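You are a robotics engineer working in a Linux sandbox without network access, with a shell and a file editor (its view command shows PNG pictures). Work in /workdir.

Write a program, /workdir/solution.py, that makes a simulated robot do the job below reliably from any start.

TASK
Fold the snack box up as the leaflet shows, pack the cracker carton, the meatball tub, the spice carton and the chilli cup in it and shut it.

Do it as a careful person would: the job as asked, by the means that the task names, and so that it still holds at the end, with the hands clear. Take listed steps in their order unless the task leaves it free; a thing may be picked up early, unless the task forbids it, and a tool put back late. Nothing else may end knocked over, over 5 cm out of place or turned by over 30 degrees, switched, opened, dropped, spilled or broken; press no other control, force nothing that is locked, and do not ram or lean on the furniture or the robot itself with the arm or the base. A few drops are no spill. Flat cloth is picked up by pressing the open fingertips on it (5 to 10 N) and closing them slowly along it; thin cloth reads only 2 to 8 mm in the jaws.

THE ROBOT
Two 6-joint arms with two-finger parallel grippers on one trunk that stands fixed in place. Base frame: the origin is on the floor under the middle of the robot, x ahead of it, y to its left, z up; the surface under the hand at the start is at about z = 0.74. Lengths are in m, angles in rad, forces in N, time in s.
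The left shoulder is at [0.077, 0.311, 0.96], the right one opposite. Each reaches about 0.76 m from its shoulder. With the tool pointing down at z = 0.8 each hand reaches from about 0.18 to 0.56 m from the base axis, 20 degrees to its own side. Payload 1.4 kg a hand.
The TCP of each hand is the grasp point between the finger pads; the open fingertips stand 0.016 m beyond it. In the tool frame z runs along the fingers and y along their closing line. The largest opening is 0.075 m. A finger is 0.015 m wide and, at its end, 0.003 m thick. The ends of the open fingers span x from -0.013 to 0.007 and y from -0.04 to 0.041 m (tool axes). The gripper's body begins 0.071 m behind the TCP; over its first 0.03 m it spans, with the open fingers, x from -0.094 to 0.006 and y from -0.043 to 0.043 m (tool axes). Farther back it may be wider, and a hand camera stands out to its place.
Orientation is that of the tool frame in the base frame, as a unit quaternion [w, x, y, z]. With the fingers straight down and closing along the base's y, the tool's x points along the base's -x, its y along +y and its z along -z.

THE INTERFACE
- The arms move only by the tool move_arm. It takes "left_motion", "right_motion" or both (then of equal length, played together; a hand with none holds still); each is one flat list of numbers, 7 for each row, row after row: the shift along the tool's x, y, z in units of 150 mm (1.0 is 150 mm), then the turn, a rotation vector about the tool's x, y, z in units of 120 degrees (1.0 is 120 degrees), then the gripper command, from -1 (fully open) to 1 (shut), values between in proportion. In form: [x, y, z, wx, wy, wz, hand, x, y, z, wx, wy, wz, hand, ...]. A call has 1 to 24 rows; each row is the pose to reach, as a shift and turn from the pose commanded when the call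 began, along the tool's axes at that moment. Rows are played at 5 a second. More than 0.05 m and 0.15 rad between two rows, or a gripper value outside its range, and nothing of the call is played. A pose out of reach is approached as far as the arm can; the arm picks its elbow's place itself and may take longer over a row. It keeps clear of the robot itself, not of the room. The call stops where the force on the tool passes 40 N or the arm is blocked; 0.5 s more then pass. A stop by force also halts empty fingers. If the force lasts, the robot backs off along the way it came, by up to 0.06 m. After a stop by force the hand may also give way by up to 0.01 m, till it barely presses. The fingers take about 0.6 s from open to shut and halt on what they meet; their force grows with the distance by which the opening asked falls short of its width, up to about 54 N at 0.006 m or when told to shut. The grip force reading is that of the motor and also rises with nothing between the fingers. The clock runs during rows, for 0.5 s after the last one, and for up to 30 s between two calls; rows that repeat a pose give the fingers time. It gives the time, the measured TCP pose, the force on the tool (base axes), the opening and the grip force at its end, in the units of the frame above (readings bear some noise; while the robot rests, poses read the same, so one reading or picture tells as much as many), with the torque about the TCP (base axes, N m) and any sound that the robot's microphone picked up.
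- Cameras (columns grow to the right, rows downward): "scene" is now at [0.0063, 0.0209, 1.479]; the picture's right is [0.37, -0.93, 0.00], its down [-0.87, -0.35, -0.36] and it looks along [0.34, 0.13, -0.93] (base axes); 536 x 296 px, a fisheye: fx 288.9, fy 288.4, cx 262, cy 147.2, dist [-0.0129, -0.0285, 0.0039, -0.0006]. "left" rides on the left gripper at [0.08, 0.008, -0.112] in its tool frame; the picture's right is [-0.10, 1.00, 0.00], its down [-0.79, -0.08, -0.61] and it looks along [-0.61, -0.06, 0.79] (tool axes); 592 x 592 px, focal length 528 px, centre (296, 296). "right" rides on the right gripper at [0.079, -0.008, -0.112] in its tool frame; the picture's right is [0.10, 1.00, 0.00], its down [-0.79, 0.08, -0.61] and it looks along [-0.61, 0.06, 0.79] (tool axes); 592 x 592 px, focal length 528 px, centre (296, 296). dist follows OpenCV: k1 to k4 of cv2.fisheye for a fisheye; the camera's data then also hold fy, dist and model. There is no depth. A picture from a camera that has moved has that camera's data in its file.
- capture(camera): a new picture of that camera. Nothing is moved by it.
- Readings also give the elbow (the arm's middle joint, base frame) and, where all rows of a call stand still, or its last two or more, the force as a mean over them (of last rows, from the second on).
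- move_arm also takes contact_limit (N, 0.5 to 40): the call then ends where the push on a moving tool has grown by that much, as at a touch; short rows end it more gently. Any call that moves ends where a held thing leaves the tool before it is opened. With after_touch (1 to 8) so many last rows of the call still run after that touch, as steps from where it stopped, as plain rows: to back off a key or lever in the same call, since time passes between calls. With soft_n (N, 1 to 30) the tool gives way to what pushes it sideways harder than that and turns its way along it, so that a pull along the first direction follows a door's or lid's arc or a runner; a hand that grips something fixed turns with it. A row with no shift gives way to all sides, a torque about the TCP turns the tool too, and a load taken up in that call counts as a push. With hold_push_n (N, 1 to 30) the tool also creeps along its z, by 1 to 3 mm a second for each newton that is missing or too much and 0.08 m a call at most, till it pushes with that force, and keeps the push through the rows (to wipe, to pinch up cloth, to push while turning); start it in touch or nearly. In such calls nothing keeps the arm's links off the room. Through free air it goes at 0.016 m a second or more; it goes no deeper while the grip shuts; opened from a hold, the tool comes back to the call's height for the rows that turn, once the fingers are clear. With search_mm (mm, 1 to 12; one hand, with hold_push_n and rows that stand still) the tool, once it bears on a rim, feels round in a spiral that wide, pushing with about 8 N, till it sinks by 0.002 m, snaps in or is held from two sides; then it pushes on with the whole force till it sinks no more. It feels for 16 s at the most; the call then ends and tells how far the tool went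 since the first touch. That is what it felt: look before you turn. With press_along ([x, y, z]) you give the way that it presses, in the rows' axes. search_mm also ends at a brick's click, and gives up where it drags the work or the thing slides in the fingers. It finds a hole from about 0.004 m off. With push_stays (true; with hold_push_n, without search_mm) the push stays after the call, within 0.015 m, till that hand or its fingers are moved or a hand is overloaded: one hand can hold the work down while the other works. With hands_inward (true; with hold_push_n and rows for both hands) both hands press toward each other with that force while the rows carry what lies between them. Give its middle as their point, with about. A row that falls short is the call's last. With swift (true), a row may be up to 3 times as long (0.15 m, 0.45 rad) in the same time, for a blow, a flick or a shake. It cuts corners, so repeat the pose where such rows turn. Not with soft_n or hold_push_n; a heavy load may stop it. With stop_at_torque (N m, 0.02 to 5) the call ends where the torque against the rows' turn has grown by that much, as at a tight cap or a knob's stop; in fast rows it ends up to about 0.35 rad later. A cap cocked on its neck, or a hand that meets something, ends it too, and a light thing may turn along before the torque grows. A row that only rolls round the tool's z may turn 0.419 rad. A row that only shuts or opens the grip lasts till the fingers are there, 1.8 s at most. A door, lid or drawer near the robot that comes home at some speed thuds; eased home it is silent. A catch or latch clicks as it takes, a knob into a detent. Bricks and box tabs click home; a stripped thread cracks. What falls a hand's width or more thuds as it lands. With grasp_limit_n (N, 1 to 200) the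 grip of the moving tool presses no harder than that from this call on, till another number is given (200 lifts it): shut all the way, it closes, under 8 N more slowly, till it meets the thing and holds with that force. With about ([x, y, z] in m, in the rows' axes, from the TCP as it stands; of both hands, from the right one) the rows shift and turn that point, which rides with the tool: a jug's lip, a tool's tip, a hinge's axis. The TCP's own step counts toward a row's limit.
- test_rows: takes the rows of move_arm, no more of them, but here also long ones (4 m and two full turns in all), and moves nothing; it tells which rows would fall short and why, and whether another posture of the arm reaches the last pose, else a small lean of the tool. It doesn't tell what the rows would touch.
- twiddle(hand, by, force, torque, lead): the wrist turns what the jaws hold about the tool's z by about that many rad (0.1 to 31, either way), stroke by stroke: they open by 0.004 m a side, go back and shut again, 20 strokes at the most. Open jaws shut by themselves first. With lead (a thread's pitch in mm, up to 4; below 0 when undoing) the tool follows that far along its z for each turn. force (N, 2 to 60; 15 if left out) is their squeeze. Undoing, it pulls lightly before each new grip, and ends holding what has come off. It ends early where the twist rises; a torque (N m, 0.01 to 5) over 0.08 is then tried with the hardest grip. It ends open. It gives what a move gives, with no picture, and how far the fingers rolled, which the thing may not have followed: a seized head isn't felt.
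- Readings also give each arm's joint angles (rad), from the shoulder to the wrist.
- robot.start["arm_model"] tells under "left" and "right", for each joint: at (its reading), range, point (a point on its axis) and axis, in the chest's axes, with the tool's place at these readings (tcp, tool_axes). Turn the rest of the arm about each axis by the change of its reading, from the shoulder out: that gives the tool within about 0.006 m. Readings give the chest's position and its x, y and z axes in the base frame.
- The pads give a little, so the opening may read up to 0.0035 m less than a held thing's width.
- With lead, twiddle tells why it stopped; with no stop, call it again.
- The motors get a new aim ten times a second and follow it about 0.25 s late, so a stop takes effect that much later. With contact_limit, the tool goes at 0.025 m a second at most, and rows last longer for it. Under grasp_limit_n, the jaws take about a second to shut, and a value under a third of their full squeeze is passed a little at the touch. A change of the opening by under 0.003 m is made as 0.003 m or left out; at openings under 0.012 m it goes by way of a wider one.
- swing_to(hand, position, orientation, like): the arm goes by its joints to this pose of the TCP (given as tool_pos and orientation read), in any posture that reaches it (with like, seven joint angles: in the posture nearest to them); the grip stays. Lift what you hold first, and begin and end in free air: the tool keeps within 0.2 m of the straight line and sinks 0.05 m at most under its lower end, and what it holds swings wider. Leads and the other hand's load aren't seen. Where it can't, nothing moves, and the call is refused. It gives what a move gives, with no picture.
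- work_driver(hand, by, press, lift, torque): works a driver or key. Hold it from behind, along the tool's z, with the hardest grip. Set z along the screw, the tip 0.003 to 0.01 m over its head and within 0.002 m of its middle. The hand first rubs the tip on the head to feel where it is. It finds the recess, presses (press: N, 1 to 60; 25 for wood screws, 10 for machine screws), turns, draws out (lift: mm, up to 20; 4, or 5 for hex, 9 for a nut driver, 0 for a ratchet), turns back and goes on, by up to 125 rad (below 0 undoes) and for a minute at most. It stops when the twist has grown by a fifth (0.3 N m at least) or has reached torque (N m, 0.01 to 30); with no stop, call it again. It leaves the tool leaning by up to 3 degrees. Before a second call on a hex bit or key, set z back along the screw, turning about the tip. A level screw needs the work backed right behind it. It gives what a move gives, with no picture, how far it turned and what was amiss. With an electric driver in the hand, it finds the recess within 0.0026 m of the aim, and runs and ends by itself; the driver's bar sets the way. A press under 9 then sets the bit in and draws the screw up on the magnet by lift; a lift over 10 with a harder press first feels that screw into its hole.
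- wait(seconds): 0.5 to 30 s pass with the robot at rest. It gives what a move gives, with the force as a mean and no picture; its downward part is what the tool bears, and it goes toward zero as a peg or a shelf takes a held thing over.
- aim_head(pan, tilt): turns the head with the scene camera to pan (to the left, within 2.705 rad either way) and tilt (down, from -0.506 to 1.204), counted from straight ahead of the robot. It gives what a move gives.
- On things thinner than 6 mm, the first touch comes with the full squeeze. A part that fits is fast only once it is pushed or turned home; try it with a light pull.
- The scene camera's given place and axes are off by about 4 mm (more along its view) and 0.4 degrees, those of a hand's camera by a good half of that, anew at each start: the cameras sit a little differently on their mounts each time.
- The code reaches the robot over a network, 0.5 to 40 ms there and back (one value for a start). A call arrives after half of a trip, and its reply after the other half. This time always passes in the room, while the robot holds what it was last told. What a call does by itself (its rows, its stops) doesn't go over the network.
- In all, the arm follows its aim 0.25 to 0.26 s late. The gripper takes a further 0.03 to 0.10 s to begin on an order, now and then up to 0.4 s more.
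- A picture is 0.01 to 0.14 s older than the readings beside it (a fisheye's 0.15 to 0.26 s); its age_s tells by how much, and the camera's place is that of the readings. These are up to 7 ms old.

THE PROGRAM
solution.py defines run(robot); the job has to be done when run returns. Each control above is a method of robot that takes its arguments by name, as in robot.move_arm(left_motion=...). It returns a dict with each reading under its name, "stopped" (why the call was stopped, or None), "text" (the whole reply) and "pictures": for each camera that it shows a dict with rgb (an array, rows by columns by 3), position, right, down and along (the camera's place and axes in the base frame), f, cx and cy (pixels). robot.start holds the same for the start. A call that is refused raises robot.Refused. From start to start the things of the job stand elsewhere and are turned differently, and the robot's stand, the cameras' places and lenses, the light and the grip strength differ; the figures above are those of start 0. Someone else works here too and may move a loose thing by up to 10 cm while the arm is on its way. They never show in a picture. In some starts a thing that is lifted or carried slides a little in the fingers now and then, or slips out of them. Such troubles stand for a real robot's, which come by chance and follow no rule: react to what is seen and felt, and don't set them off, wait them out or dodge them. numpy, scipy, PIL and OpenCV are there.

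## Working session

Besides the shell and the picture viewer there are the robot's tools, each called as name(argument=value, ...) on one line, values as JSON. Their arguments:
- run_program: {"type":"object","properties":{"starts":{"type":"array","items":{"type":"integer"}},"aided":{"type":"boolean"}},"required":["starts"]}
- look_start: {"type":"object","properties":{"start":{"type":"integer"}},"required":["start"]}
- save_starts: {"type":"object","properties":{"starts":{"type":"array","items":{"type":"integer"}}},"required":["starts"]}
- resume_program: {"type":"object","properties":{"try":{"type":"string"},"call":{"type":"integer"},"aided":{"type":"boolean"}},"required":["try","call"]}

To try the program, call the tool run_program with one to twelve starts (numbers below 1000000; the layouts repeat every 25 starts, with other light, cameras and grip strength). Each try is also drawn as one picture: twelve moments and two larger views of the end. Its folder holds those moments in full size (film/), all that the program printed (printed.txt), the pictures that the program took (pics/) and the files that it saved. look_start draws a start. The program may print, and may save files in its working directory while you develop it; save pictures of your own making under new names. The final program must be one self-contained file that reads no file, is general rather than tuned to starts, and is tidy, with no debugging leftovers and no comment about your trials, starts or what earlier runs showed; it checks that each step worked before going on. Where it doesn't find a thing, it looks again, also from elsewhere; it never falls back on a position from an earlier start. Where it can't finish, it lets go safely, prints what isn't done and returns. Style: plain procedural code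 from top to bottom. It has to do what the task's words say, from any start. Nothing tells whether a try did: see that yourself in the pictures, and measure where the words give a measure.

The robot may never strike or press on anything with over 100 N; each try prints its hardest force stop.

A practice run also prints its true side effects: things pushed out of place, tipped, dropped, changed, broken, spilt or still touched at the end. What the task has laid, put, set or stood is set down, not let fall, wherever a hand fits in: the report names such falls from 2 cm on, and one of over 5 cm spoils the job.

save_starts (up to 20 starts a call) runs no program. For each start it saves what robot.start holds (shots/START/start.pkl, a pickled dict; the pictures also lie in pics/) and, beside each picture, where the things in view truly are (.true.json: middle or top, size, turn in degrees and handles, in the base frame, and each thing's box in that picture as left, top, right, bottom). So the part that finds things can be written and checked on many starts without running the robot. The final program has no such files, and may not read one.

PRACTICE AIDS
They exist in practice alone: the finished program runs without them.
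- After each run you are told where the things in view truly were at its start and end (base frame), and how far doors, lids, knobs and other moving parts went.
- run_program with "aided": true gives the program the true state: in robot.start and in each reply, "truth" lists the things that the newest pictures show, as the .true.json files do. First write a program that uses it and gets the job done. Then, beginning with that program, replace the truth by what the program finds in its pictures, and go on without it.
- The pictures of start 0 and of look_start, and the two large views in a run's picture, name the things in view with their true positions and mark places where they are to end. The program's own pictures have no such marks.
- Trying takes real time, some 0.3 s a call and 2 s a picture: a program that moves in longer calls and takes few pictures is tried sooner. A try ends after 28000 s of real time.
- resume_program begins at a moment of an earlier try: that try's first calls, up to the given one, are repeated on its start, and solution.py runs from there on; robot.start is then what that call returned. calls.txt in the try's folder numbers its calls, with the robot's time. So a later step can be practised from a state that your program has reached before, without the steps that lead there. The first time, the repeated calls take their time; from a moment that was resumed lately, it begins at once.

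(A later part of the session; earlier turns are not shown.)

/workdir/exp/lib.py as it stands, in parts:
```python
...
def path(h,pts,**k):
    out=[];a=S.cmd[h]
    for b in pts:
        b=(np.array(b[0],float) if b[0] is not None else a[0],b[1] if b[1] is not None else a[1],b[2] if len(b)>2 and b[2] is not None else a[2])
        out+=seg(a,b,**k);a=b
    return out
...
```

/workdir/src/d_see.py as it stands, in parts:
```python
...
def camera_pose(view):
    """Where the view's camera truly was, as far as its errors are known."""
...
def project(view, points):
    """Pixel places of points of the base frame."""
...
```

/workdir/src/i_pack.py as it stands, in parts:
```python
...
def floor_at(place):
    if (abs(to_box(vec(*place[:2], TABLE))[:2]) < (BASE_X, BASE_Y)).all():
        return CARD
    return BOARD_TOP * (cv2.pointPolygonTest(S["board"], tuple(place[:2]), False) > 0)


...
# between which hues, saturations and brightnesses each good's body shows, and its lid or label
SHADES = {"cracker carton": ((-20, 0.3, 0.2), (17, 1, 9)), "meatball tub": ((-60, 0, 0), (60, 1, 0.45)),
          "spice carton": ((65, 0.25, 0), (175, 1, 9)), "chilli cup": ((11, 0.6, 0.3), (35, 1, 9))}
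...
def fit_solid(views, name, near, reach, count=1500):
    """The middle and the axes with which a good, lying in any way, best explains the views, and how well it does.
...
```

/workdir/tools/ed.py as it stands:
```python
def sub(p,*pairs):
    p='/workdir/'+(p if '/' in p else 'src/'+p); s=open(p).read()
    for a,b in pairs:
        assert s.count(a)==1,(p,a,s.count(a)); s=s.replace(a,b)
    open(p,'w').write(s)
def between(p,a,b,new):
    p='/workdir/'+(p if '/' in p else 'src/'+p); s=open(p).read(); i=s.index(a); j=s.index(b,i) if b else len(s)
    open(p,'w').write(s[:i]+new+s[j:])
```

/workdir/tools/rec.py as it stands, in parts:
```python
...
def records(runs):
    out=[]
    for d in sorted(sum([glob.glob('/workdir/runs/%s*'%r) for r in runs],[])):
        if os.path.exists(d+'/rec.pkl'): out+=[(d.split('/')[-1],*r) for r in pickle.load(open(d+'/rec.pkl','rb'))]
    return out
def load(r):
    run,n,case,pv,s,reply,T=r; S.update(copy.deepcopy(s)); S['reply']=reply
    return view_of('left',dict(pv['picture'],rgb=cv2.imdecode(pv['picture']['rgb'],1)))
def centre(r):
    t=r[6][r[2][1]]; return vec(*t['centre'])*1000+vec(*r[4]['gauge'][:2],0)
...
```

View /workdir/tmp/a.png

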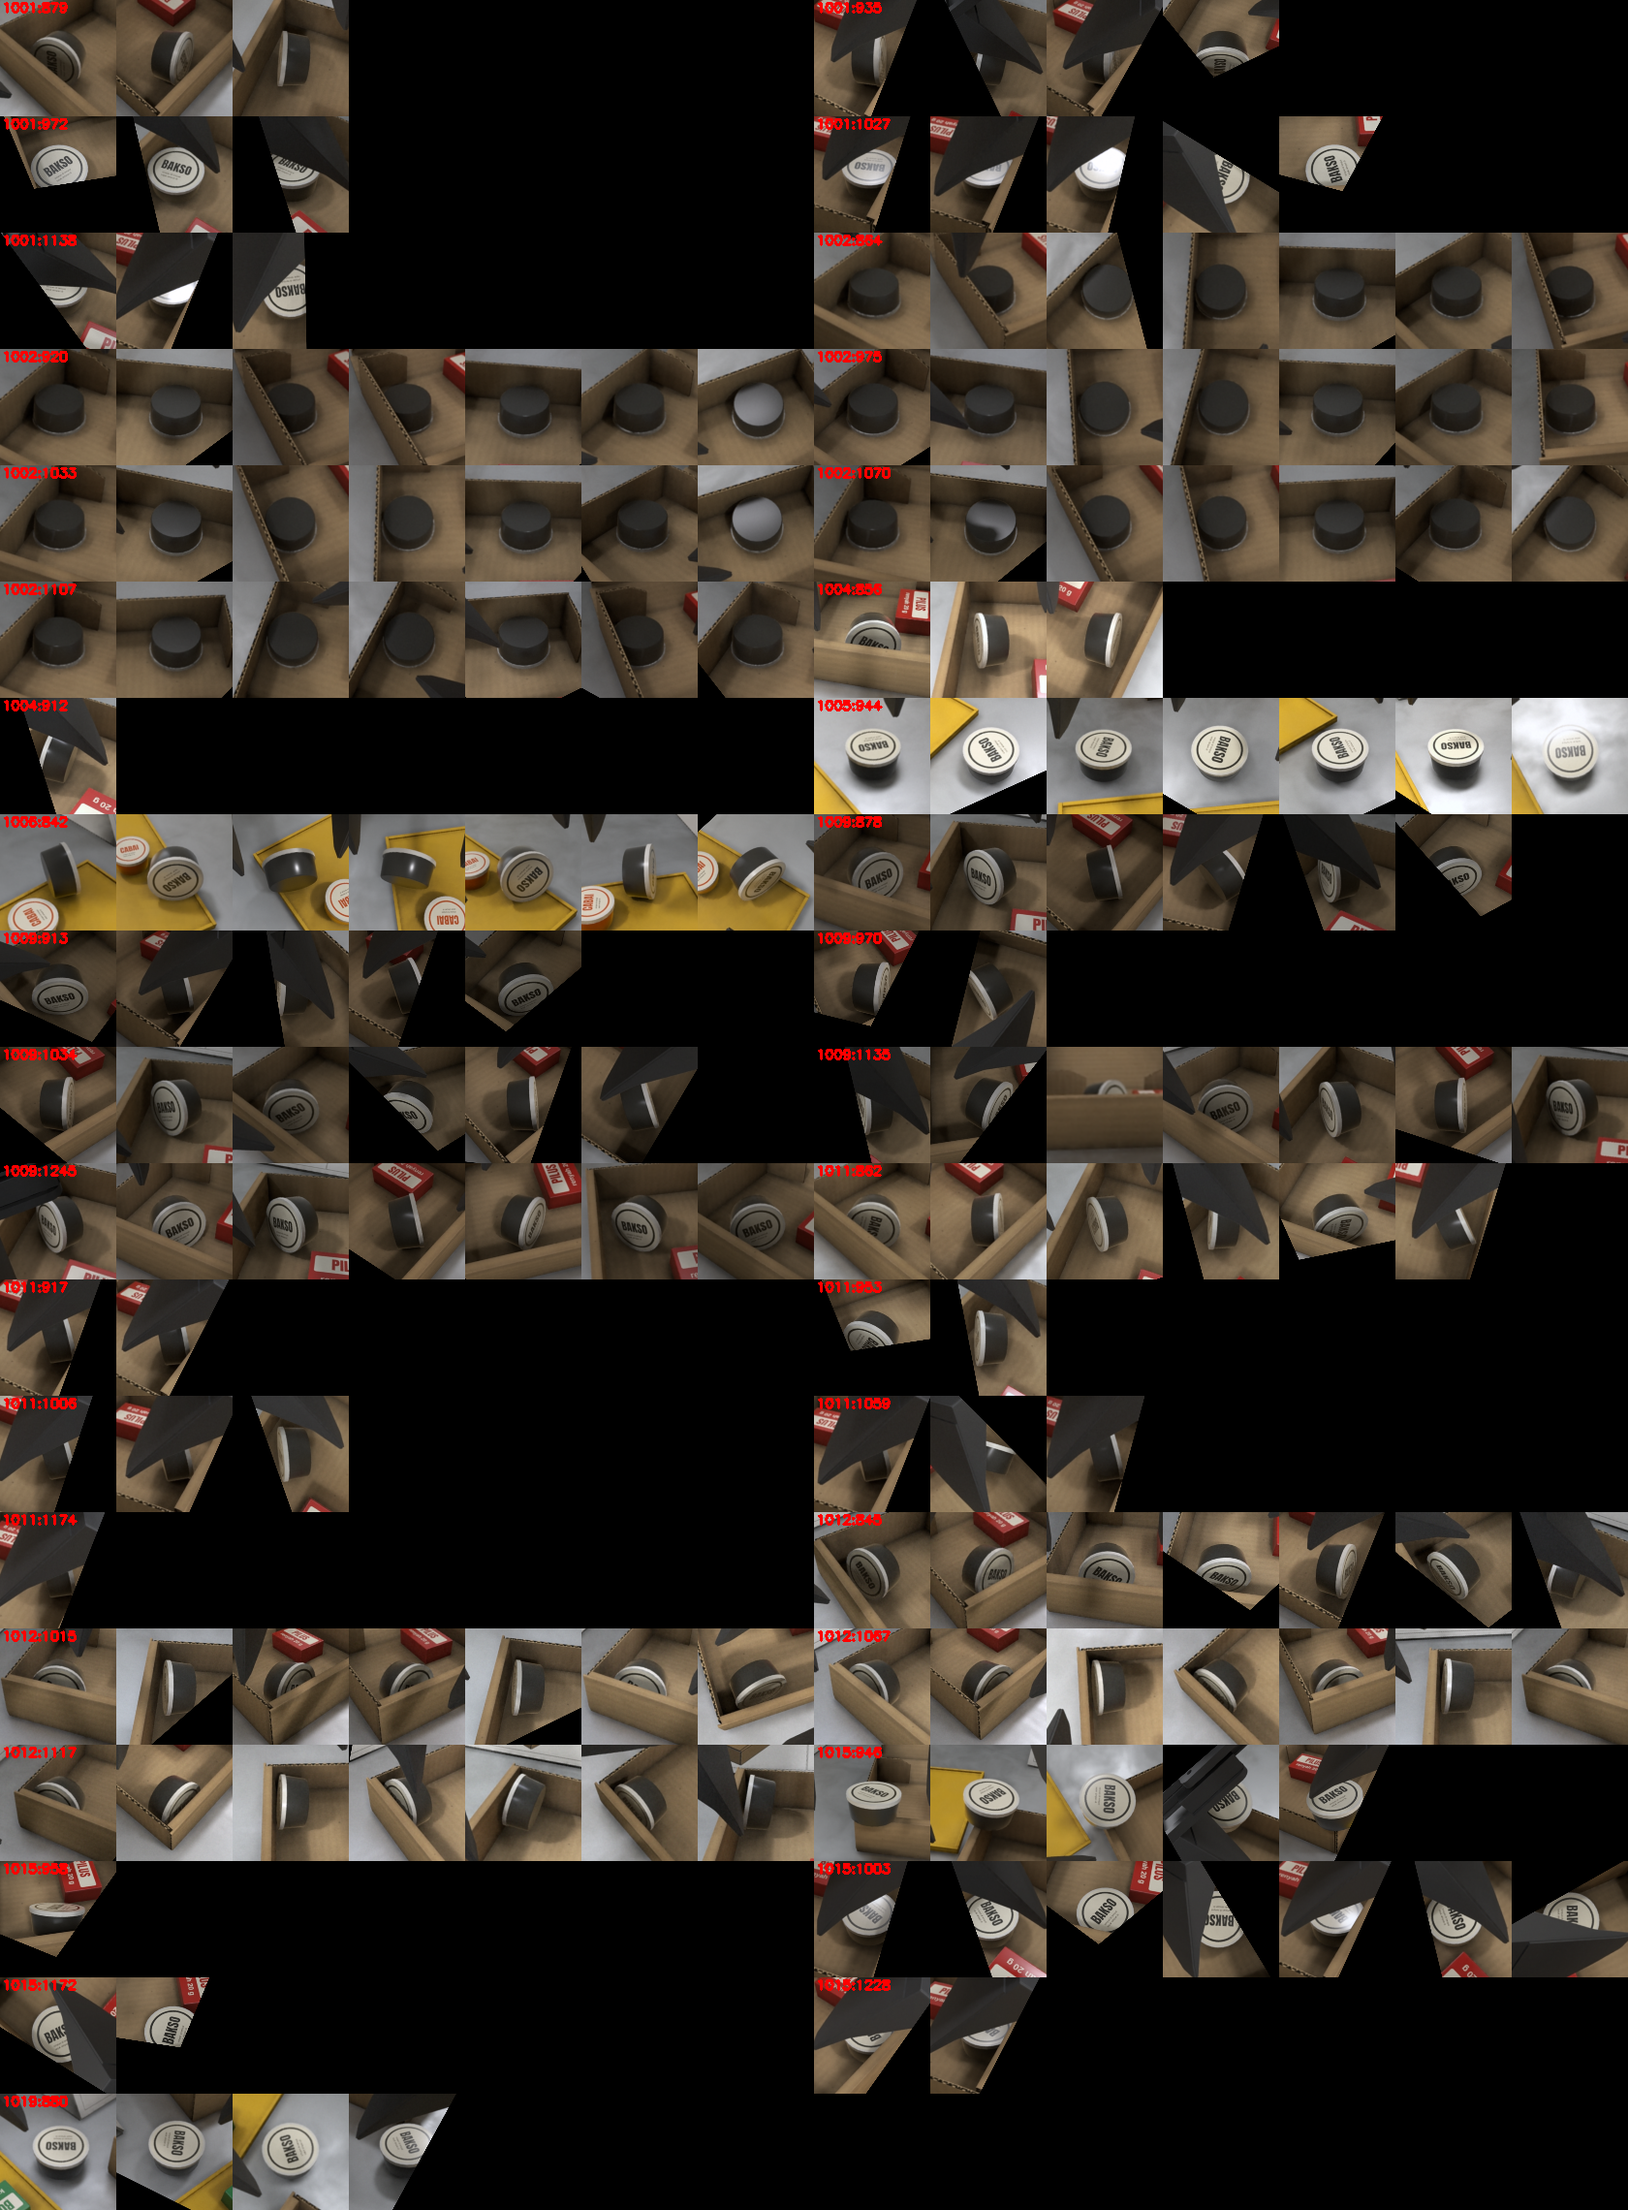

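```bash
cd /workdir; for s in 1002 1019 1006 1012; do echo "=== $s"; grep -E "CASE|RESULT|solid|plan|sight|Trying|>>|Stopped|END|packed" runs/129_start$s/log.txt | sed -n '/CASE/,$p' | cut -c1-150 | head -52; done
```

```text
=== 1002
CASE 783 cracker carton wall box frame [ 15. 144.  33.] tilt 90
Trying again: upset
802 solid cra 3 0.71 err [-2. -3. -2.] tilt 91/90 toward 144
811 solid cra 7 0.73 err [-2. -3. -1.] tilt 91/90 toward 144
  plan span 44 tool [ 59. -41. -69.] -> [ 29.  51. -81.] left tilt 9 margins 0.00 0.00 0.00 11s
825 sight cra 0.83 z9 t0 err [-0.8 -2.9 -1.2] 
829 sight cra 0.81 z9 t0 err [-1.6 -0.5  0.3] 
841 sight cra 0.83 z3 t0 err [-0.6 -1.9 -0.7] in box [-41.6 -36.9]
841 t=1892 packed cracker carton
843 sight mea 0.90 z9 t0 err [-2.6 -0.2  0. ] 
CASE 850 meatball tub wall box frame [61. -3. 16.] tilt 180
Trying again: upset
869 solid mea 3 0.80 err [4. 2. 2.] tilt 153/180 toward -102
877 solid mea 7 0.82 err [ 3. -2.  0.] tilt 161/180 toward -39
  plan span 56 tool [ 65.  -7. -76.] -> [ 35. -61. -71.] left tilt 108 margins -0.04 0.00 0.00 8s
  >> 881 pack_goods:163>pack:140>seek:378>stand_up:369>take_along:329 stopped in row 10 (left hand): the held thing left the tool; the commanded pose 
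Trying again: the jaws did not close on the meatball tub
925 solid mea 3 0.76 err [ 3. -2.  1.] tilt 168/180 toward -49
934 solid mea 7 0.64 err [ 11. -34.   9.] tilt 159/180 toward -65
  plan span 56 tool [ 57. -16. -81.] -> [ 35. -61. -71.] left tilt 108 margins -0.07 0.00 -0.09 7s
Trying again: the jaws did not close on the meatball tub
980 solid mea 3 0.81 err [ 7.  0. -2.] tilt 153/180 toward -32
990 solid mea 7 0.81 err [ 3. -1.  2.] tilt 155/180 toward -19
  plan span 56 tool [ 66.  -7. -74.] -> [ 35. -61. -71.] left tilt 117 margins -0.05 0.00 -0.04 16s
  >> 994 pack_goods:163>pack:140>seek:378>stand_up:369>take_along:329 stopped in row 5 (left hand): the force on the tool passed its limit at 40 N (th
Trying again: the left arm stopped: stopped in row 5 (left hand): the force on the tool passed its limit at 40 N (the readings are from after the stop
1038 solid mea 3 0.74 err [ 2. -3.  0.] tilt 169/180 toward -50
1048 solid mea 7 0.68 err [ 2. -2.  2.] tilt 169/180 toward -46
  plan span 56 tool [ 56.  -2. -83.] -> [ 35. -61. -71.] left tilt 108 margins 0.00 0.00 0.00 9s
Trying again: the jaws did not close on the meatball tub
1075 solid mea 3 0.67 err [ 0. -1.  0.] tilt 120/180 toward -45
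1084 solid mea 7 0.76 err [ 3. -3.  3.] tilt 167/180 toward -42
  plan span 56 tool [ 58.  -3. -81.] -> [ 35. -61. -71.] left tilt 108 margins -0.01 0.00 0.00 3s
Trying again: the jaws did not close on the meatball tub
1112 solid mea 3 0.83 err [ 14. -30.   3.] tilt 123/180 toward -21
1121 solid mea 7 0.83 err [ 3. -3.  3.] tilt 165/180 toward -57
  plan span 56 tool [ 13. -75. -65.] -> [  0.  31. -95.] left tilt 126 margins 0.00 0.00 -0.13 9s
Trying again: the meatball tub slipped out
# 1177 shift_box [ 372. -160.    4.]   bip [(8, 78)] [ 12.1 -10.2  -1.1] Trying again: the box is not where it was
RESULT [('cra', array([-48., -46.,  19.]), 7), ('mea', array([ 52., -46.,  20.]), 173), ('spi', array([122., 158.,  20.]), 0), ('chi', array([ 23., 14
Stopped because the pictures do not show how the box stands - not done: packing the goods, shutting it
END 1250 t=3155 real 4315s Sf=90 Sn=92 Eff=90 Efn=90 FW=90 WT=83 IW=96 Ebf=91 Ebn=87 BW=24 L=32 Wf=92 Wn=92 LF=56 box 372 206 y-19 z10 t7
=== 1019
CASE 781 cracker carton in box frame [-35. -20.  15.] tilt 0
Trying again: upset
800 solid cra 3 0.68 err [-0. -2. -1.] tilt 2/0 toward 165
808 solid cra 7 0.63 err [-0. -2.  0.] tilt 2/0 toward -162
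810 sight cra 0.78 z3 t0 err [ 1.2 -0.3 -0.4] in box [-34.4 -20. ]
813 sight cra 0.74 z3 t0 err [-15.6  -3.5 179.6] in box [-51.3 -22.3]
Trying again: the cracker carton is not where it was
833 solid cra 3 0.60 err [-2. -3. -1.] tilt 0/0 toward 125
842 solid cra 7 0.63 err [-1. -3. -1.] tilt 0/0 toward -37
844 sight cra 0.74 z3 t0 err [-13.8  -1.4 179.6] in box [-49.2 -20.4]
847 sight cra 0.73 z3 t0 err [-13.8  -1.4 179.6] in box [-49.2 -20.4]
858 sight cra 0.76 z3 t0 err [-15.4  -3.4 179.6] in box [-53.  -40.3]
858 t=1966 packed cracker carton
860 sight mea 0.88 z9 t0 err [-0.9  0.4 -0. ] 
CASE 866 meatball tub wall box frame [132. 113.  13.] tilt 0
Trying again: upset
885 solid mea 3 0.36 err [  63. -113.   -3.] tilt 52/0 toward 147
894 solid mea 7 0.31 err [  55. -144.   -3.] tilt 76/0 toward 142
Trying again: the meatball tub lies where the hand can't take it
914 solid mea 3 0.40 err [ -32. -162.   -3.] tilt 111/0 toward 9
924 solid mea 7 0.45 err [ -39. -179.   11.] tilt 84/0 toward -31
  plan span 56 tool [ 49. -46. -74.] -> [ 61.  35. -71.] left tilt 81 margins -0.04 0.00 0.00 4s
Trying again: the jaws did not close on the meatball tub
967 solid mea 3 0.61 err [ -27. -182.   -1.] tilt 77/0 toward -19
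977 solid mea 7 0.49 err [ -30. -176.    7.] tilt 76/0 toward -18
  plan span 56 tool [ 55. -39. -74.] -> [ 61.  35. -71.] left tilt 72 margins -0.02 0.00 0.00 3s
Trying again: the jaws did not close on the meatball tub
1023 solid mea 3 0.52 err [ -34. -178.    7.] tilt 88/0 toward -9
1032 solid mea 7 0.49 err [ -35. -179.    8.] tilt 81/0 toward -9
  plan span 56 tool [ 33. -63. -71.] -> [ 61.  35. -71.] left tilt 63 margins -0.05 0.00 0.00 6s
Trying again: the jaws did not close on the meatball tub
1079 solid mea 3 0.61 err [ -32. -183.    4.] tilt 83/0 toward -24
1089 solid mea 7 0.55 err [ -32. -178.    7.] tilt 79/0 toward -18
  plan span 56 tool [ 45. -53. -72.] -> [ 61.  35. -71.] left tilt 72 margins -0.06 0.00 0.00 2s
Trying again: the jaws did not close on the meatball tub
1134 solid mea 3 0.55 err [ -35. -176.    7.] tilt 85/0 toward 2
1143 solid mea 7 0.48 err [ -35. -177.    8.] tilt 85/0 toward -3
  plan span 56 tool [ 63. -40. -67.] -> [ 61.  35. -71.] left tilt 81 margins 0.00 0.00 0.00 2s
Trying again: the jaws did not close on the meatball tub
1169 solid mea 3 0.50 err [ -14. -178.   -2.] tilt 66/0 toward -21
1178 solid mea 7 0.51 err [ -17. -178.    2.] tilt 71/0 toward -22
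  plan span 56 tool [ 52. -57. -63.] -> [ 61.  35. -71.] left tilt 72 margins -0.06 0.00 0.00 2s
Trying again: the jaws did not close on the meatball tub
1223 solid mea 3 0.52 err [ -50. -192.    9.] tilt 62/0 toward -82
1232 solid mea 7 0.47 err [ -36. -179.    6.] tilt 73/0 toward -19
  plan span 56 tool [ 62. -33. -71.] -> [ 61.  35. -71.] left tilt 72 margins -0.06 0.00 0.00 3s
Trying again: the jaws did not close on the meatball tub
RESULT [('cra', array([-45., -34.,  15.]), 0), ('mea', array([133., 112.,  13.]), 0), ('spi', array([105., 202.,  20.]), 0), ('chi', array([162., 283.
Stopped because the meatball tub is not seen in the box - not done: packing the goods, shutting it
END 1270 t=3052 real 4213s Sf=91 Sn=89 Eff=90 Efn=90 FW=90 WT=83 IW=96 Ebf=92 Ebn=91 BW=26 L=37 Wf=90 Wn=91 LF=55 box 376 -159 y3 z0 t0
=== 1006
CASE 759 cracker carton side box frame [ 64. 369. 121.] tilt 81
Trying again: upset
778 solid cra 3 0.50 err [ 86.  20. -71.] tilt 91/29 toward 22
786 solid cra 7 0.34 err [  49.   -1. -106.] tilt 88/22 toward 29
  plan span 66 tool [ -3.  13. -99.] -> [ 35.  61. -71.] left tilt 45 margins 0.00 0.00 0.00 6s
798 sight cra 0.80 z9 t0 err [0.1 2.8 0.7] 
801 sight cra 0.78 z9 t0 err [4.1 0.4 0.7] 
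813 sight cra 0.77 z3 t0 err [ -14.1   -3.1 -179.8] in box [-53.5 -34.7]
813 t=1822 packed cracker carton
815 sight mea 0.90 z9 t0 err [ 0.1  0.7 -0. ] 
CASE 827 meatball tub side box frame [155. 335.  35.] tilt 82
Trying again: upset
847 solid mea 3 0.46 err [-0. -1. -1.] tilt 81/82 toward -109
856 solid mea 7 0.43 err [ 1. -1. -1.] tilt 81/82 toward -111
  plan span 56 tool [ 21.  40. -89.] -> [ -0. -71. -71.] left tilt 9 margins 0.00 0.00 0.00 8s
869 sight mea 0.87 z9 t0 err [ 0.9 -0.3  0. ] 
872 sight mea 0.83 z9 t0 err [2.5 0.5 0. ] 
884 sight mea 0.91 z3 t0 err [ 2.  -0.1  0. ] in box [ 37.7 -38.7]
884 t=1984 packed meatball tub
886 sight spi 0.82 z9 t0 err [-1.1  2.1  0.7] 
CASE 893 spice carton in box frame [25. 21. 14.] tilt 0
Trying again: upset
912 solid spi 3 0.51 err [ 1. -1. -0.] tilt 0/0 toward -123
922 solid spi 7 0.54 err [ 0. -1.  1.] tilt 0/0 toward 117
924 sight spi 0.86 z3 t0 err [ 0.2 -2.3  0.2] in box [25.4 18.6]
927 sight spi 0.77 z3 t0 err [ 1.  -2.3  0.2] in box [26.2 18.6]
938 sight spi 0.82 z3 t0 err [ 0.  -3.   0.2] in box [38.4 20.3]
938 t=2116 packed spice carton
940 sight chi 0.92 z9 t0 err [ 1.3  0.5 -0. ] 
CASE 951 chilli cup side box frame [ 19. 384.  29.] tilt 81
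Trying again: upset
969 solid chi 3 0.56 err [-1.  0.  2.] tilt 80/81 toward -95
978 solid chi 7 0.60 err [-1.  0.  1.] tilt 81/81 toward -95
  plan span 44 tool [ 13.  44. -89.] -> [ 35. -61. -71.] left tilt 9 margins 0.00 0.00 0.00 5s
991 sight chi 0.88 z9 t0 err [ 0.8 -1.  -0. ] 
994 sight chi 0.80 z9 t0 err [ 2.4  1.4 -0. ] 
1006 sight chi 0.89 z3 t0 err [-0.3 -2.   0. ] in box [-37.1  27.4]
1006 t=2267 packed chilli cup
1008 sight cra 0.76 z3 t0 err [ 2.7 -0.7  0.2] in box [-36.3 -34.5]
1008 t=2269 packed cracker carton
1010 sight mea 0.89 z3 t0 err [ 2.  -0.1  0. ] in box [ 37.9 -38.8]
1010 t=2273 packed meatball tub
1012 sight spi 0.85 z3 t0 err [ 1.6 -0.6  0.2] in box [39.7 22.7]
1012 t=2276 packed spice carton
1014 sight chi 0.90 z3 t0 err [-1.1 -2.8  0. ] in box [-37.9  26.6]
1014 t=2279 packed chilli cup
RESULT [('cra', array([-39., -34.,  15.]), 0), ('mea', array([ 36., -39.,  16.]), 0), ('spi', array([38., 23., 14.]), 0), ('chi', array([-37.,  29.,  
The box is folded, packed and shut.
END 1087 t=2377 real 3344s Sf=90 Sn=90 Eff=90 Efn=90 FW=89 WT=88 IW=92 Ebf=90 Ebn=90 BW=88 L=95 Wf=91 Wn=90 LF=85 box 379 -150 y4 z0 t0
=== 1012
CASE 757 cracker carton side box frame [234. 317.  33.] tilt 90
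Trying again: upset
777 solid cra 3 0.72 err [ 3. -4. -1.] tilt 90/90 toward -180
786 solid cra 7 0.71 err [ 2. -3. -1.] tilt 90/90 toward 180
  plan span 44 tool [ 70.   2. -71.] -> [ -0. -59. -81.] left tilt 9 margins 0.00 0.00 0.00 4s
801 sight cra 0.84 z9 t0 err [ 4.3 -0.  -0.1] 
805 sight cra 0.81 z9 t0 err [ 2.7 -3.2 -0.1] 
817 sight cra 0.78 z3 t0 err [-14.7  -1.6 179.9] in box [-54.4 -36.3]
817 t=1828 packed cracker carton
819 sight mea 0.87 z9 t0 err [ 2.3 -1.9 -0. ] 
CASE 831 meatball tub boxside box frame [37. 41. 29.] tilt 82
Trying again: upset
849 solid mea 3 0.62 err [  39. -109.   -9.] tilt 110/82 toward -58
858 solid mea 7 0.40 err [  47. -111.   -8.] tilt 95/82 toward -30
Trying again: the meatball tub lies where the hand can't take it
878 solid mea 3 0.45 err [  72. -176.   24.] tilt 80/82 toward 47
888 solid mea 7 0.37 err [  60. -178.   47.] tilt 84/82 toward 30
Trying again: the meatball tub lies where the hand can't take it
908 solid mea 3 0.62 err [  53. -174.   44.] tilt 91/82 toward 5
916 solid mea 6 0.65 err [  53. -174.   46.] tilt 95/82 toward 11
  plan span 56 tool [ 12. -85. -51.] -> [  8.  14. -99.] left tilt 81 margins -0.03 0.00 -0.02 6s
Trying again: the jaws did not close on the meatball tub
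944 solid mea 3 0.33 err [  64. -194.   22.] tilt 76/82 toward 20
954 solid mea 7 0.20 err [  69. -160.    2.] tilt 52/82 toward 90
956 sight mea 0.30 z-11 t82  
966 solid mea 3 0.20 err [174. 259.  -6.] tilt 56/82 toward 155
974 solid mea 7 0.13 err [268. 202. -19.] tilt 50/82 toward 144
976 sight mea 0.28 z-11 t82  
978 sight mea 0.29 z-11 t82  
980 sight mea 0.24 z-11 t82  
987 solid mea 3 0.44 err [47. 23. -9.] tilt 89/82 toward 50
996 solid mea 7 0.35 err [32. 20. -5.] tilt 99/82 toward 59
  plan span 56 tool [-24. -79. -56.] -> [ 29.  51. -81.] left tilt 9 margins -0.04 0.00 0.00 2s
Trying again: the jaws did not close on the meatball tub
1020 solid mea 3 0.37 err [32.  6. -5.] tilt 162/82 toward -37
1029 solid mea 7 0.41 err [23.  3. -3.] tilt 120/82 toward 48
  plan span 56 tool [-18. -78. -59.] -> [ 29.  51. -81.] left tilt 36 margins -0.05 0.00 0.00 8s
Trying again: the jaws did not close on the meatball tub
1071 solid mea 3 0.56 err [ 16. -19.  -8.] tilt 134/82 toward 83
1079 solid mea 7 0.40 err [13. -8.  3.] tilt 141/82 toward 30
  plan span 56 tool [-25. -70. -67.] -> [ 61.  35. -71.] left tilt 54 margins -0.05 0.00 0.00 2s
Trying again: the jaws did not close on the meatball tub
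1122 solid mea 3 0.50 err [  21. -129.   -8.] tilt 175/82 toward 175
1130 solid mea 7 0.27 err [  59. -119.   -7.] tilt 31/82 toward 69
1132 sight mea 0.26 z-6 t82  
1134 sight mea 0.29 z-6 t82  
1137 sight mea 0.29 z-6 t82  
1146 solid mea 3 0.13 err [224. 450.  -2.] tilt 59/82 toward -152
1148 sight mea 0.27 z-6 t82  
1151 sight mea 0.30 z-6 t82  
1153 sight mea 0.28 z-6 t82  
1160 solid mea 3 0.44 err [-127. -118.   -2.] tilt 115/82 toward -162
```

```bash
cd /workdir; ls runs/129_start1019 | grep -v fit; cat runs/129_start1019/printed.txt | tail -5; cat tools/goodeval.py
```

```text
calls.txt
film
film.png
log.pkl
log.txt
marks.pkl
pics
printed.txt
rec.pkl
solution.py
import sys,os; os.environ['DRY']='1'; os.environ['OMP_NUM_THREADS']='1'; sys.path[:0]=['/workdir/exp2']
import dev,json
from dev import *
cv2.setNumThreads(1)
V=pickle.load(open('/workdir/tmp/goodviews.pkl','rb'))
def load(v):
    run,n,f,s,r,T,tr=v; S.update(copy.deepcopy(s)); S['reply']=r
    p=json.load(open(f[:-3]+'json')); p['rgb']=cv2.imread(f)[...,::-1].copy()
    return view_of('left',p)
def parts(view,name,place,floor):
    top = vec(*place[:2], TABLE + floor + GOODS[name][2])
    blur = max(1.15, 0.9 * np.linalg.norm(top - camera_pose(view)[0]) / view["lens"]["f"]); step=0.8
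    colours, compared, alone = likeness(name, place[2], step, blur); count=len(alone)//2
    pixels = project(view, top + step * np.moveaxis(np.mgrid[-count:count + 1, -count:count + 1, :1], 0, -1)[:, :, 0])
    image=sample(view['rgb'],pixels)
    return image,colours,[np.average(image[...,i],weights=alone) for i in range(3)],[np.average(colours[...,i],weights=alone) for i in range(3)]
if __name__=='__main__':
    ims=[]
    for v in V:
        if v[0]=='127_start1015' and 841<=v[1]<=856:
            view=load(v)
            for name in GOODS:
                t=v[5][name]; p=vec(1000*t['centre'][0],1000*t['centre'][1],t['yaw'])
                q,s=match_good(view,name,p,12,CARD,p[2]+np.arange(-3,4,1.5)); im,co,a,b=parts(view,name,q,CARD)
                print(v[1],name[:3],'%.2f'%s,q-p,np.round(a),np.round(b),'tint %.2f'%np.ptp(np.log(np.array(a)/b)))
```

```bash
cd /workdir; grep -E "slipped|left the tool" runs/1[0-2]*/log.txt runs/1[0-2]*/printed.txt runs/0[7-9]*/log.txt 2>/dev/null | grep -v "^runs/12[89]" | cut -c1-200 | head -30; echo; grep -h "sight cra" runs/127_*/log.txt | grep "in box" | awk '{print}' | cut -c1-100 | head -30
```

```text
runs/102_start18/log.txt:  >> 249 raise_side:67 stopped in row 8 (right hand): the held thing left the tool; the commanded pose is now the measured one
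runs/104_start1/log.txt:  >> 389 roll_front_wall:182>shove:351 stopped in row 1 (left hand): the held thing left the tool; the commanded pose is now the measured one
runs/104_start1/log.txt:  >> 390 roll_front_wall:182>shove:351>recover:295>adopt:210 stopped (left hand): the held thing left the tool; the commanded pose is now the measured one
runs/106_start18/log.txt:  >> 257 raise_side:41 stopped in row 17 (right hand): the held thing left the tool; the commanded pose is now the measured one
runs/106_start23/log.txt:  >> 309 raise_front_wall:117 stopped in row 6 (right hand): the held thing left the tool; the commanded pose is now the measured one
runs/108_start28/log.txt:  >> 47 bring_to:50>shift_box:188>slide:126 stopped in row 10 (right hand): the held thing left the tool; the commanded pose is now the measured one
runs/109_start31/log.txt:# 840 shut_lid Trying again: the left hand slipped off the box
runs/109_start35/log.txt:  >> 766 pack_goods:150>pack:136>transfer:186 stopped in row 7 (left hand): the held thing left the tool; the commanded pose is now the measured one
runs/109_start35/log.txt:Trying again: the left arm stopped: stopped in row 7 (left hand): the held thing left the tool; the commanded pose is now the measured one
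runs/111_start29/log.txt:# 303 raise_front_wall Trying again: the box has slipped in the jaws
runs/111_start29/log.txt:  >> 864 pack_goods:156>pack:142>transfer:190 stopped in row 7 (left hand): the held thing left the tool; the commanded pose is now the measured one
runs/111_start29/log.txt:Trying again: the left arm stopped: stopped in row 7 (left hand): the held thing left the tool; the commanded pose is now the measured one
runs/114_start28/log.txt:  >> 89  stopped in row 3 (left hand): the held thing left the tool; the commanded pose is now the measured one
runs/114_start28/log.txt:  >> 96  stopped in row 4 (left hand): the held thing left the tool; the commanded pose is now the measured one
runs/114_start28/log.txt:  >> 257  stopped in row 5 (left hand): the held thing left the tool; the commanded pose is now the measured one
runs/114_start28/log.txt:  >> 276  stopped in row 5 (left hand): the held thing left the tool; the commanded pose is now the measured one
runs/114_start35/log.txt:  >> 333  stopped in row 4 (left hand): the held thing left the tool; the commanded pose is now the measured one
runs/114_start36/log.txt:  >> 95  stopped in row 5 (left hand): the held thing left the tool; the commanded pose is now the measured one
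runs/114_start36/log.txt:  >> 102  stopped in row 5 (left hand): the held thing left the tool; the commanded pose is now the measured one
runs/114_start60/log.txt:  >> 50  stopped in row 7 (left hand): the held thing left the tool; the commanded pose is now the measured one
runs/114_start60/log.txt:  >> 99  stopped in row 3 (left hand): the held thing left the tool; the commanded pose is now the measured one
runs/114_start60/log.txt:  >> 104  stopped in row 4 (left hand): the held thing left the tool; the commanded pose is now the measured one
runs/114_start60/log.txt:  >> 109  stopped in row 4 (left hand): the held thing left the tool; the commanded pose is now the measured one
runs/114_start60/log.txt:  >> 128  stopped in row 5 (left hand): the held thing left the tool; the commanded pose is now the measured one
runs/114_start60/log.txt:  >> 188  stopped in row 5 (left hand): the held thing left the tool; the commanded pose is now the measured one
runs/114_start60/log.txt:  >> 270  stopped in row 4 (left hand): the held thing left the tool; the commanded pose is now the measured one
runs/114_start60/log.txt:  >> 285  stopped in row 4 (left hand): the held thing left the tool; the commanded pose is now the measured one
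runs/114_start60/log.txt:  >> 294  stopped in row 4 (left hand): the held thing left the tool; the commanded pose is now the measured one
runs/123_start1017/log.txt:  >> 74  stopped in row 5 (left hand): the held thing left the tool; the commanded pose is now the measured one
runs/123_start1021/log.txt:  >> 65  stopped in row 11 (left hand): the held thing left the tool; the commanded pose is now the measured one

795 sight cra 0.88 z3 t0 err [-0.4 -1.7  0. ] in box [-40. -37.]
846 sight cra 0.83 z3 t0 err [-0.4 -1.7  0. ] in box [-40. -37.]
764 sight cra 0.86 z3 t0 err [ 1.9 -1.2 -0.3] in box [-41.4 -33.7]
815 sight cra 0.78 z3 t0 err [-0.5 -2.  -0.3] in box [-43.9 -34.4]
816 sight cra 0.90 z3 t0 err [ 0.1 -2.1  0.2] in box [-39.3 -38.6]
836 sight cra 0.87 z3 t0 err [-0.4 -2.5  0.2] in box [-39.4 -40.2]
887 sight cra 0.81 z3 t0 err [-0.4 -2.5  0.2] in box [-39.4 -40.2]
791 sight cra 0.88 z3 t0 err [-1.  -3.   0.2] in box [-37.7 -38.8]
785 sight cra 0.86 z3 t0 err [-0.3 -3.3 -0.3] in box [-39.9 -34.6]
867 sight cra 0.66 z3 t0 err [-0.5 -2.1 -1.3] in box [-39.4 -34.6]
802 sight cra 0.89 z3 t0 err [-1.4 -2.4  0.1] in box [-39.8 -33.8]
853 sight cra 0.86 z3 t0 err [-2.2 -3.2  0.1] in box [-40.7 -34.6]
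780 sight cra 0.88 z3 t0 err [-1.1 -2.4  0.3] in box [-40.1 -39.4]
856 sight cra 0.87 z3 t0 err [-0.3 -2.4  0.3] in box [-39.4 -39.4]
806 sight cra 0.87 z3 t0 err [-0.  -2.7 -0. ] in box [-40.8 -37.8]
857 sight cra 0.87 z3 t0 err [-1.6 -2.7 -0. ] in box [-42.4 -37.7]
770 sight cra 0.89 z3 t0 err [ 1.1 -2.3  0.6] in box [-38.6 -40.3]
823 sight cra 0.87 z3 t0 err [1.1 0.1 0.6] in box [-38.4 -37.9]
791 sight cra 0.88 z3 t0 err [-0.9 -2.6 -0.6] in box [-41.6 -36.1]
862 sight cra 0.70 z3 t0 err [-0.7 -1.8 -0.6] in box [-39.8 -36.2]
780 sight cra 0.87 z3 t0 err [-0.4 -0.4 -1.4] in box [-39.9 -34.6]
833 sight cra 0.81 z3 t0 err [ 1.2  0.4 -1.4] in box [-38.2 -33.9]
```

```bash
cd /workdir; for s in 1018 1005 1007 1011 1004 1009 1001 1012; do echo "=== $s"; grep -E "CASE|RESULT|Trying again: [^u]|packed" runs/129_start$s/log.txt | sed -n '/CASE/,$p' | cut -c1-170 | uniq | head -12 | grep -v packed; done; cat tools/goodviews.py
```

```text
=== 1018
CASE 762 cracker carton side box frame [138. 196.  31.] tilt 90
Trying again: the left arm stopped: stopped in row 9 (left hand): the held thing left the tool; the commanded pose is now the measured one
CASE 888 spice carton side box frame [123. 294.  35.] tilt 90
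CASE 958 chilli cup side box frame [199. 280.  29.] tilt 81
=== 1005
CASE 757 cracker carton wall box frame [39.  6. 15.] tilt 180
CASE 929 meatball tub side box frame [193. 187.  13.] tilt 0
CASE 986 spice carton wall box frame [81. 78. 64.] tilt 6
CASE 1056 chilli cup side box frame [121. 374.  30.] tilt 81
=== 1007
CASE 757 cracker carton boxside box frame [-28.  19.  36.] tilt 90
Trying again: the left arm stopped: stopped in row 7 (left hand): the held thing left the tool; the commanded pose is now the measured one
CASE 887 spice carton boxside box frame [ 4. 31. 29.] tilt 90
CASE 960 chilli cup side box frame [218. 294.  29.] tilt 81
Trying again: the left arm stopped: stopped in row 10 (left hand): the held thing left the tool; the commanded pose is now the measured one
=== 1011
CASE 774 cracker carton wall box frame [ 64. 110.  22.] tilt 90
CASE 847 meatball tub boxside box frame [15. 47. 29.] tilt 82
Trying again: the jaws did not close on the meatball tub
RESULT [('cra', array([-50., -30.,  15.]), 0), ('mea', array([-13.,  38.,  29.]), 82), ('spi', array([173., 346.,  20.]), 0), ('chi', array([ 81., 310.,  21.]), 0)]
=== 1004
CASE 770 cracker carton side box frame [105. 418.  42.] tilt 90
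CASE 841 meatball tub boxside box frame [ 2. 44. 29.] tilt 82
Trying again: the jaws did not close on the meatball tub
RESULT [('cra', array([-44., -30.,  15.]), 0), ('mea', array([-27.,  47.,  29.]), 82), ('spi', array([ 80., 282.,  20.]), 0), ('chi', array([ 63., 379.,  21.]), 0)]
=== 1009
CASE 758 cracker carton wall box frame [ 92. 297.  21.] tilt 0
CASE 864 meatball tub boxside box frame [23. 29. 29.] tilt 82
Trying again: the jaws did not close on the meatball tub
Trying again: the meatball tub lies where the hand can't take it
Trying again: the jaws did not close on the meatball tub
Trying again: the meatball tub lies where the hand can't take it
Trying again: the jaws did not close on the meatball tub
RESULT [('cra', array([-35., -28.,  15.]), 0), ('mea', array([ 86., 333.,  22.]), 0), ('spi', array([161., 370.,  20.]), 0), ('chi', array([ 95., 444.,  21.]), 0)]
=== 1001
CASE 792 cracker carton side box frame [ 41. 306.  33.] tilt 91
CASE 865 meatball tub boxside box frame [29. 43. 29.] tilt 82
Trying again: the jaws did not close on the meatball tub
RESULT [('cra', array([-51., -30.,  15.]), 0), ('mea', array([-2., 46., 16.]), 0), ('spi', array([ 99., 244.,  20.]), 0), ('chi', array([151., 326.,  21.]), 0)]
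=== 1012
CASE 757 cracker carton side box frame [234. 317.  33.] tilt 90
CASE 831 meatball tub boxside box frame [37. 41. 29.] tilt 82
Trying again: the meatball tub lies where the hand can't take it
Trying again: the jaws did not close on the meatball tub
RESULT [('cra', array([-40., -26.,  15.]), 0), ('mea', array([54., 55., 29.]), 82), ('spi', array([111., 369.,  20.]), 0), ('chi', array([163., 453.,  21.]), 0)]
"collect the hand's views of the goods with the truth -> tmp/goodviews.pkl"
import sys,os; os.environ['DRY']='1'; sys.path[:0]=['/workdir/exp2']
import dev,json
from dev import *
out=[]
for d in sorted(sum([glob.glob('/workdir/runs/%s_*'%r) for r in sys.argv[1:]],[])):
    if not os.path.exists(d+'/marks.pkl'): continue
    L=pickle.load(open(d+'/log.pkl','rb')); M=pickle.load(open(d+'/marks.pkl','rb'))
    caps=[e for e in L if e['name']=='capture']
    fs=sorted(glob.glob(d+'/pics/*.png'),key=lambda f:int(os.path.basename(f).split('_')[0]))
    if len(fs)<len(caps): print('skip',d); continue
    fs=fs[len(fs)-len(caps):]
    if any(e['args']['camera'] not in f for e,f in zip(caps,fs)): print('mismatch',d); continue
    for e,f in zip(caps,fs):
        if e['args']['camera']=='left' and ('locate' in e['where'] or 'transfer' in e['where']):
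            s=M[max(k for k in M if k<=e['n'])][0]; r=[x for x in L if x['n']<e['n'] and 'left_tool_pos' in x][-1]
            r={k:v for k,v in r.items() if k.startswith(('left_','right_'))}
            out.append((d.split('/')[-1],e['n'],f,{k:s[k] for k in('errors','mount','box','board','angles','lens','gauge') if k in s},r,{n:e['truth'][n] for n in GOODS if n in e['truth']},'transfer' in e['where']))
print(len(out)); pickle.dump(out,open('/workdir/tmp/goodviews.pkl','wb'))
```

```bash
cd /workdir; cat > tools/hsv2.py <<'E'
import sys; sys.path[:0]=['/workdir/tools']
from rec import *
R=[r for r in records(['128','129']) if r[2][1].startswith('mea')]; st={}
for r in R:
    k=(r[0],floor_at.__name__); v=load(r); c=centre(r); key=(r[0][4:],floor_at(c),r[6][r[2][1]]['tilt']//60)
    if len(st.setdefault(key,[]))>=8: continue
    hsv=cv2.cvtColor(cv2.blur(v['rgb'],(3,3)),cv2.COLOR_RGB2HSV); hsv[...,0]=(hsv[...,0]+60)%360-60; ok=cv2.erode(np.uint8(v['clear']),np.ones((25,25)))>0
    hsv[...,2]/=np.percentile(hsv[ok,2],70); p=project(v,c[None])[0]; d=np.linalg.norm(np.moveaxis(np.mgrid[:592,:592],0,-1)[...,::-1]-p,axis=2)*np.linalg.norm(c-camera_pose(v)[0])/528
    dark=(hsv[...,2]<0.45)&ok
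    if (dark&(d<20)).sum()>300: st[key].append((hsv[dark&(d<20)],hsv[dark&(d>45)&(hsv[...,0]>15)&(hsv[...,0]<60)]))
for k,x in st.items():
    if x:
        a,b=(np.vstack([y[i] for y in x]) for i in(0,1)); f=lambda a:' '.join(str((np.percentile(a[:,i],[10,50,90])*(1,100,100)[i]).round().astype(int)) for i in range(3)) if len(a) else ''
        print(k,len(x),f(a),'|',len(b)//len(x),f(b))
E
python tools/hsv2.py; grep -n "def first_hit" -A22 src/*.py | cut -d- -f3-; grep -n "def room_around" -A28 src/c_route.py | cut -d- -f2-; grep -n "def view_of" -A22 src/d_see.py | cut -d- -f2-
```

```text
('start2', 9, 0) 8 [34 41 46] [11 20 68] [25 32 42] | 1875 [29 40 44] [12 71 89] [30 39 44]
('start2', 9, 1) 8 [32 40 45] [ 6 11 76] [19 23 31] | 3049 [28 42 44] [13 77 85] [31 39 44]
('start5', 9, 1) 8 [37 43 57] [ 7 12 66] [21 29 38] | 440 [30 41 53] [ 7 69 97] [29 39 44]
('start9', 9, 1) 8 [32 41 52] [ 6 10 49] [27 32 39] | 695 [23 38 49] [ 8 78 98] [28 39 44]
('start1001', 3, 1) 8 [33 38 48] [ 8 16 37] [27 34 40] | 14038 [31 33 36] [41 52 62] [22 36 43]
('start1001', 3, 0) 7 [33 48 62] [ 5 13 59] [17 33 42] | 12255 [32 34 36] [38 47 58] [22 37 44]
('start1002', 3, 3) 8 [33 39 47] [ 6 11 29] [25 34 40] | 11183 [30 33 34] [40 47 57] [25 37 44]
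('start1004', 3, 1) 8 [33 39 47] [ 7 12 27] [30 34 38] | 8897 [30 33 35] [35 43 50] [26 38 44]
('start1005', 0, 0) 5 [35 43 51] [ 7 13 20] [14 20 42] | 3222 [32 35 42] [ 8 44 53] [23 35 44]
('start1006', 9, 1) 7 [37 41 46] [ 7 11 50] [25 32 40] | 692 [30 40 44] [ 7 72 89] [33 41 44]
('start1009', 3, 1) 8 [36 40 46] [11 21 37] [26 34 42] | 10994 [31 33 36] [42 53 66] [23 37 44]
('start1011', 3, 1) 8 [33 38 44] [ 9 16 34] [28 35 41] | 11725 [31 33 35] [39 48 57] [23 37 44]
('start1012', 3, 1) 8 [33 39 48] [ 8 20 35] [25 36 43] | 12190 [31 34 37] [37 47 57] [23 36 43]
('start1015', 3, 0) 8 [36 42 48] [ 9 15 36] [19 33 41] | 11946 [31 33 35] [37 48 57] [23 37 44]
src/d_see.py:137:def first_hit(panels, eye, points):
    """The panel that the line of sight through each point meets first (or -1), and how far beyond the point."""
    turns, shifts = panels
    start = np.einsum("pi,pij->pj", eye - shifts, turns)[:, None]
    rays = unit(points - eye) @ turns
    far = (CARD * (start[..., 2] > CARD / 2) - start[..., 2]) / (rays[..., 2] + 1e-9)
    far[(far < 0) | (panel_at(start + far[..., None] * rays) != np.arange(len(turns))[:, None])] = np.inf
    return np.where(np.isinf(far.min(0)), -1, far.argmin(0)), far.min(0) - np.linalg.norm(points - eye, axis=1)


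def card_edges(view):
    """The rim points that this view should show, and which of them show as a line rather than as the end of the card."""
    panels, eye = placed_panels(), camera_pose(view)[0]
    turns = panels[0][RIM_PANEL]
    local = np.einsum("ni,nij->nj", eye - panels[1][RIM_PANEL], turns) - RIM
    flat = RIM + CARD * Z * (local[:, 2:] > CARD / 2)
    points, out = placed(panels, RIM_PANEL, flat), np.einsum("nij,nj->ni", turns, RIM_OUT)
    pixels = project(view, points)
    along = unit(project(view, points + np.cross(out, turns[:, :, 2])) - pixels)
    normals = along[:, ::-1] * [1, -1]
    scale = ((project(view, points + out) - pixels) * normals).sum(1)
    thick = abs(((project(view, points + CARD * turns[:, :, 2]) - pixels) * normals).sum(1))
    inward = out * (2.5 / np.maximum(abs(scale), 0.01))[:, None]
49:def room_around(hand, width, things=None):
    """A function that tells how far the arm, at some joint angles, stays from everything known."""
    other = OTHER[hand]
    others, sizes = arm_balls(other, joints_for(other, S["aim"][other]), read_width(other))
    things = KDTree(np.vstack([*(things or S["things"].values()), card_points()]))

    def room(q):
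        middles, radii = arm_balls(hand, q, width)
        upper_arm, middles, radii = np.linspace(*middles[-2:], 8), middles[:-1], radii[:-1]
        arms = (np.linalg.norm(middles[:, None] - others, axis=2) - sizes).min(1) - 10
        own = np.linalg.norm(middles[:29, None] - upper_arm, axis=2).min(1) - 45 - radii[:29]
        nearest = np.min([things.query(middles)[0], middles[:, 2] - TABLE, off_trunk(middles), arms], axis=0)
        return min(own.min(), (nearest - radii).min())

    return room


def joint_steps(first, last, size):
    count = 1 + int(np.linalg.norm((last - first) * vec(1.4, 1.4, 1.2, 1, 1, 1)) / size)
    return np.linspace(first, last, count + 1)[1:]


def route(hand, first, last, width):
    """Joint angles by way of which the arm gets from first to last without touching anything, or None."""
    room = room_around(hand, width)
    ends = [(q, room(q) - 2) for q in (first, last)]

    def free(a, b):
        return all(room(q) > min([ROOM] + [near + 25 * np.linalg.norm(q - end) for end, near in ends])
11:def view_of(camera, picture):
    """A picture with its colours balanced, and with where the arms were when it was taken."""
    rgb = cv2.GaussianBlur(picture["rgb"].astype(np.float32), (0, 0), 0.6 if camera == "scene" else 0.8)
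    coarse = cv2.blur(rgb, (7, 7))[::7, ::7].reshape(-1, 3) + 1
    cast = np.log(coarse[coarse[:, 1] > 40] / coarse[coarse[:, 1] > 40, 1:2])
    warmth = cast[:, 0] - cast[:, 2]
    rgb /= np.exp(np.median(cast[warmth < np.percentile(warmth, 5) + 0.15], axis=0)).astype(np.float32)
    place, axes = picture_pose(picture)
    slope = np.hypot(*np.gradient(np.log(rgb[..., 0] + 15)))
    busy = cv2.GaussianBlur(slope, (0, 0), 0.8 if camera == "scene" else 2) - cv2.GaussianBlur(slope, (0, 0), 8)
    view = {"camera": camera, "lens": picture, "rgb": rgb, "warm": rgb[..., 0] - rgb[..., 2], "busy": busy,
            "pose": (place, axes), "nudge": np.zeros(6)}
    if camera in HANDS:
        offset, turn = S["mount"][camera]
        view["q"] = joints_at(camera, place - axes @ turn.T @ offset, axes @ turn.T)
    view["clear"] = clear_of_robot(view, rgb.shape[:2])
    return view


def snap(camera):
    return view_of(camera, call("capture", camera=camera)["pictures"][camera])
```

```bash
cd /workdir; cat > tools/solid2.py <<'E'
"offline solid fit on the recorded groups of three views: true and false scores"
import sys; sys.path[:0]=['/workdir/tools']
from rec import *
import multiprocessing as mp
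R=[r for r in records(sys.argv[2:]) if r[2][1].startswith(tuple(sys.argv[1].split(',')))]; groups=[]
for r in R:
    g=groups[-1] if groups else None
    if g and g[0][0]==r[0] and r[1]-g[-1][1]<=5 and len(g)<7 and g[0][2]==r[2] and np.linalg.norm(g[0][4]['goods'][r[2][1]]-r[4]['goods'][r[2][1]])<1: g.append(r)
    else: groups.append([r])
seen={}; keep=[]
for g in groups:
    name=g[0][2][1]; d=np.abs(g[0][4]['goods'][name][:2]-centre(g[0])[:2]).max(); k=(g[0][0],name,d<100,tuple((centre(g[0])/30).round()),g[0][6][name]['tilt']//30)
    seen[k]=seen.get(k,0)+1
    if len(g)>=3 and seen[k]<=(2 if d<100 else 1): keep.append(g)
def job(rs):
    name=rs[0][2][1]; c=centre(rs[0]); tilt=rs[0][6][name]['tilt']; near=rs[0][4]['goods'][name]; vs=[load(r) for r in rs]
    m,F,s=dev.fit_solid(vs[:3],name,near,100); d=np.abs(near[:2]-c[:2]).max()
    o='%s %4d %s f%d t%3d d%3.0f | %.2f %3.0f t%3.0f'%(rs[0][0][9:].rjust(4),rs[0][1],name[:3],floor_at(c),tilt,d,s,np.linalg.norm(m-c),np.degrees(np.arccos(F[2,2].clip(-1,1))))
    if len(vs)>3 and np.linalg.norm(m-c)<30:
        m,F,s=dev.fit_solid(vs,name,m,30); o+=' | %.2f err %s tilt %.0f'%(s,(m-c).round(),np.degrees(np.arccos(F[2,2].clip(-1,1))))
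    return d>=100,o
print('\n'.join(o for _,o in sorted(mp.Pool(2).map(job,keep,1))))
E
python - <<'E'
import sys; sys.path.insert(0,'tools')
from ed import *
sub('src/i_pack.py','"meatball tub": ((-60, 0, 0), (60, 1, 0.45))','"meatball tub": ((-60, 0, 0), (300, 0.32, 0.47))')
E
time python tools/solid2.py mea 128 129
```

```text
Traceback (most recent call last):
  File "<stdin>", line 3, in <module>
  File "/workdir/tools/ed.py", line 3, in sub
    for a,b in pairs:
        ^^^
ValueError: too many values to unpack (expected 2)
Traceback (most recent call last):
  File "/workdir/tools/solid2.py", line 8, in <module>
    if g and g[0][0]==r[0] and r[1]-g[-1][1]<=5 and len(g)<7 and g[0][2]==r[2] and np.linalg.norm(g[0][4]['goods'][r[2][1]]-r[4]['goods'][r[2][1]])<1: g.append(r)
                                                                                                  ~~~~~~~^^^^^^^^^
KeyError: 'goods'

real	0m1.435s
user	0m0.544s
sys	0m0.710s
```

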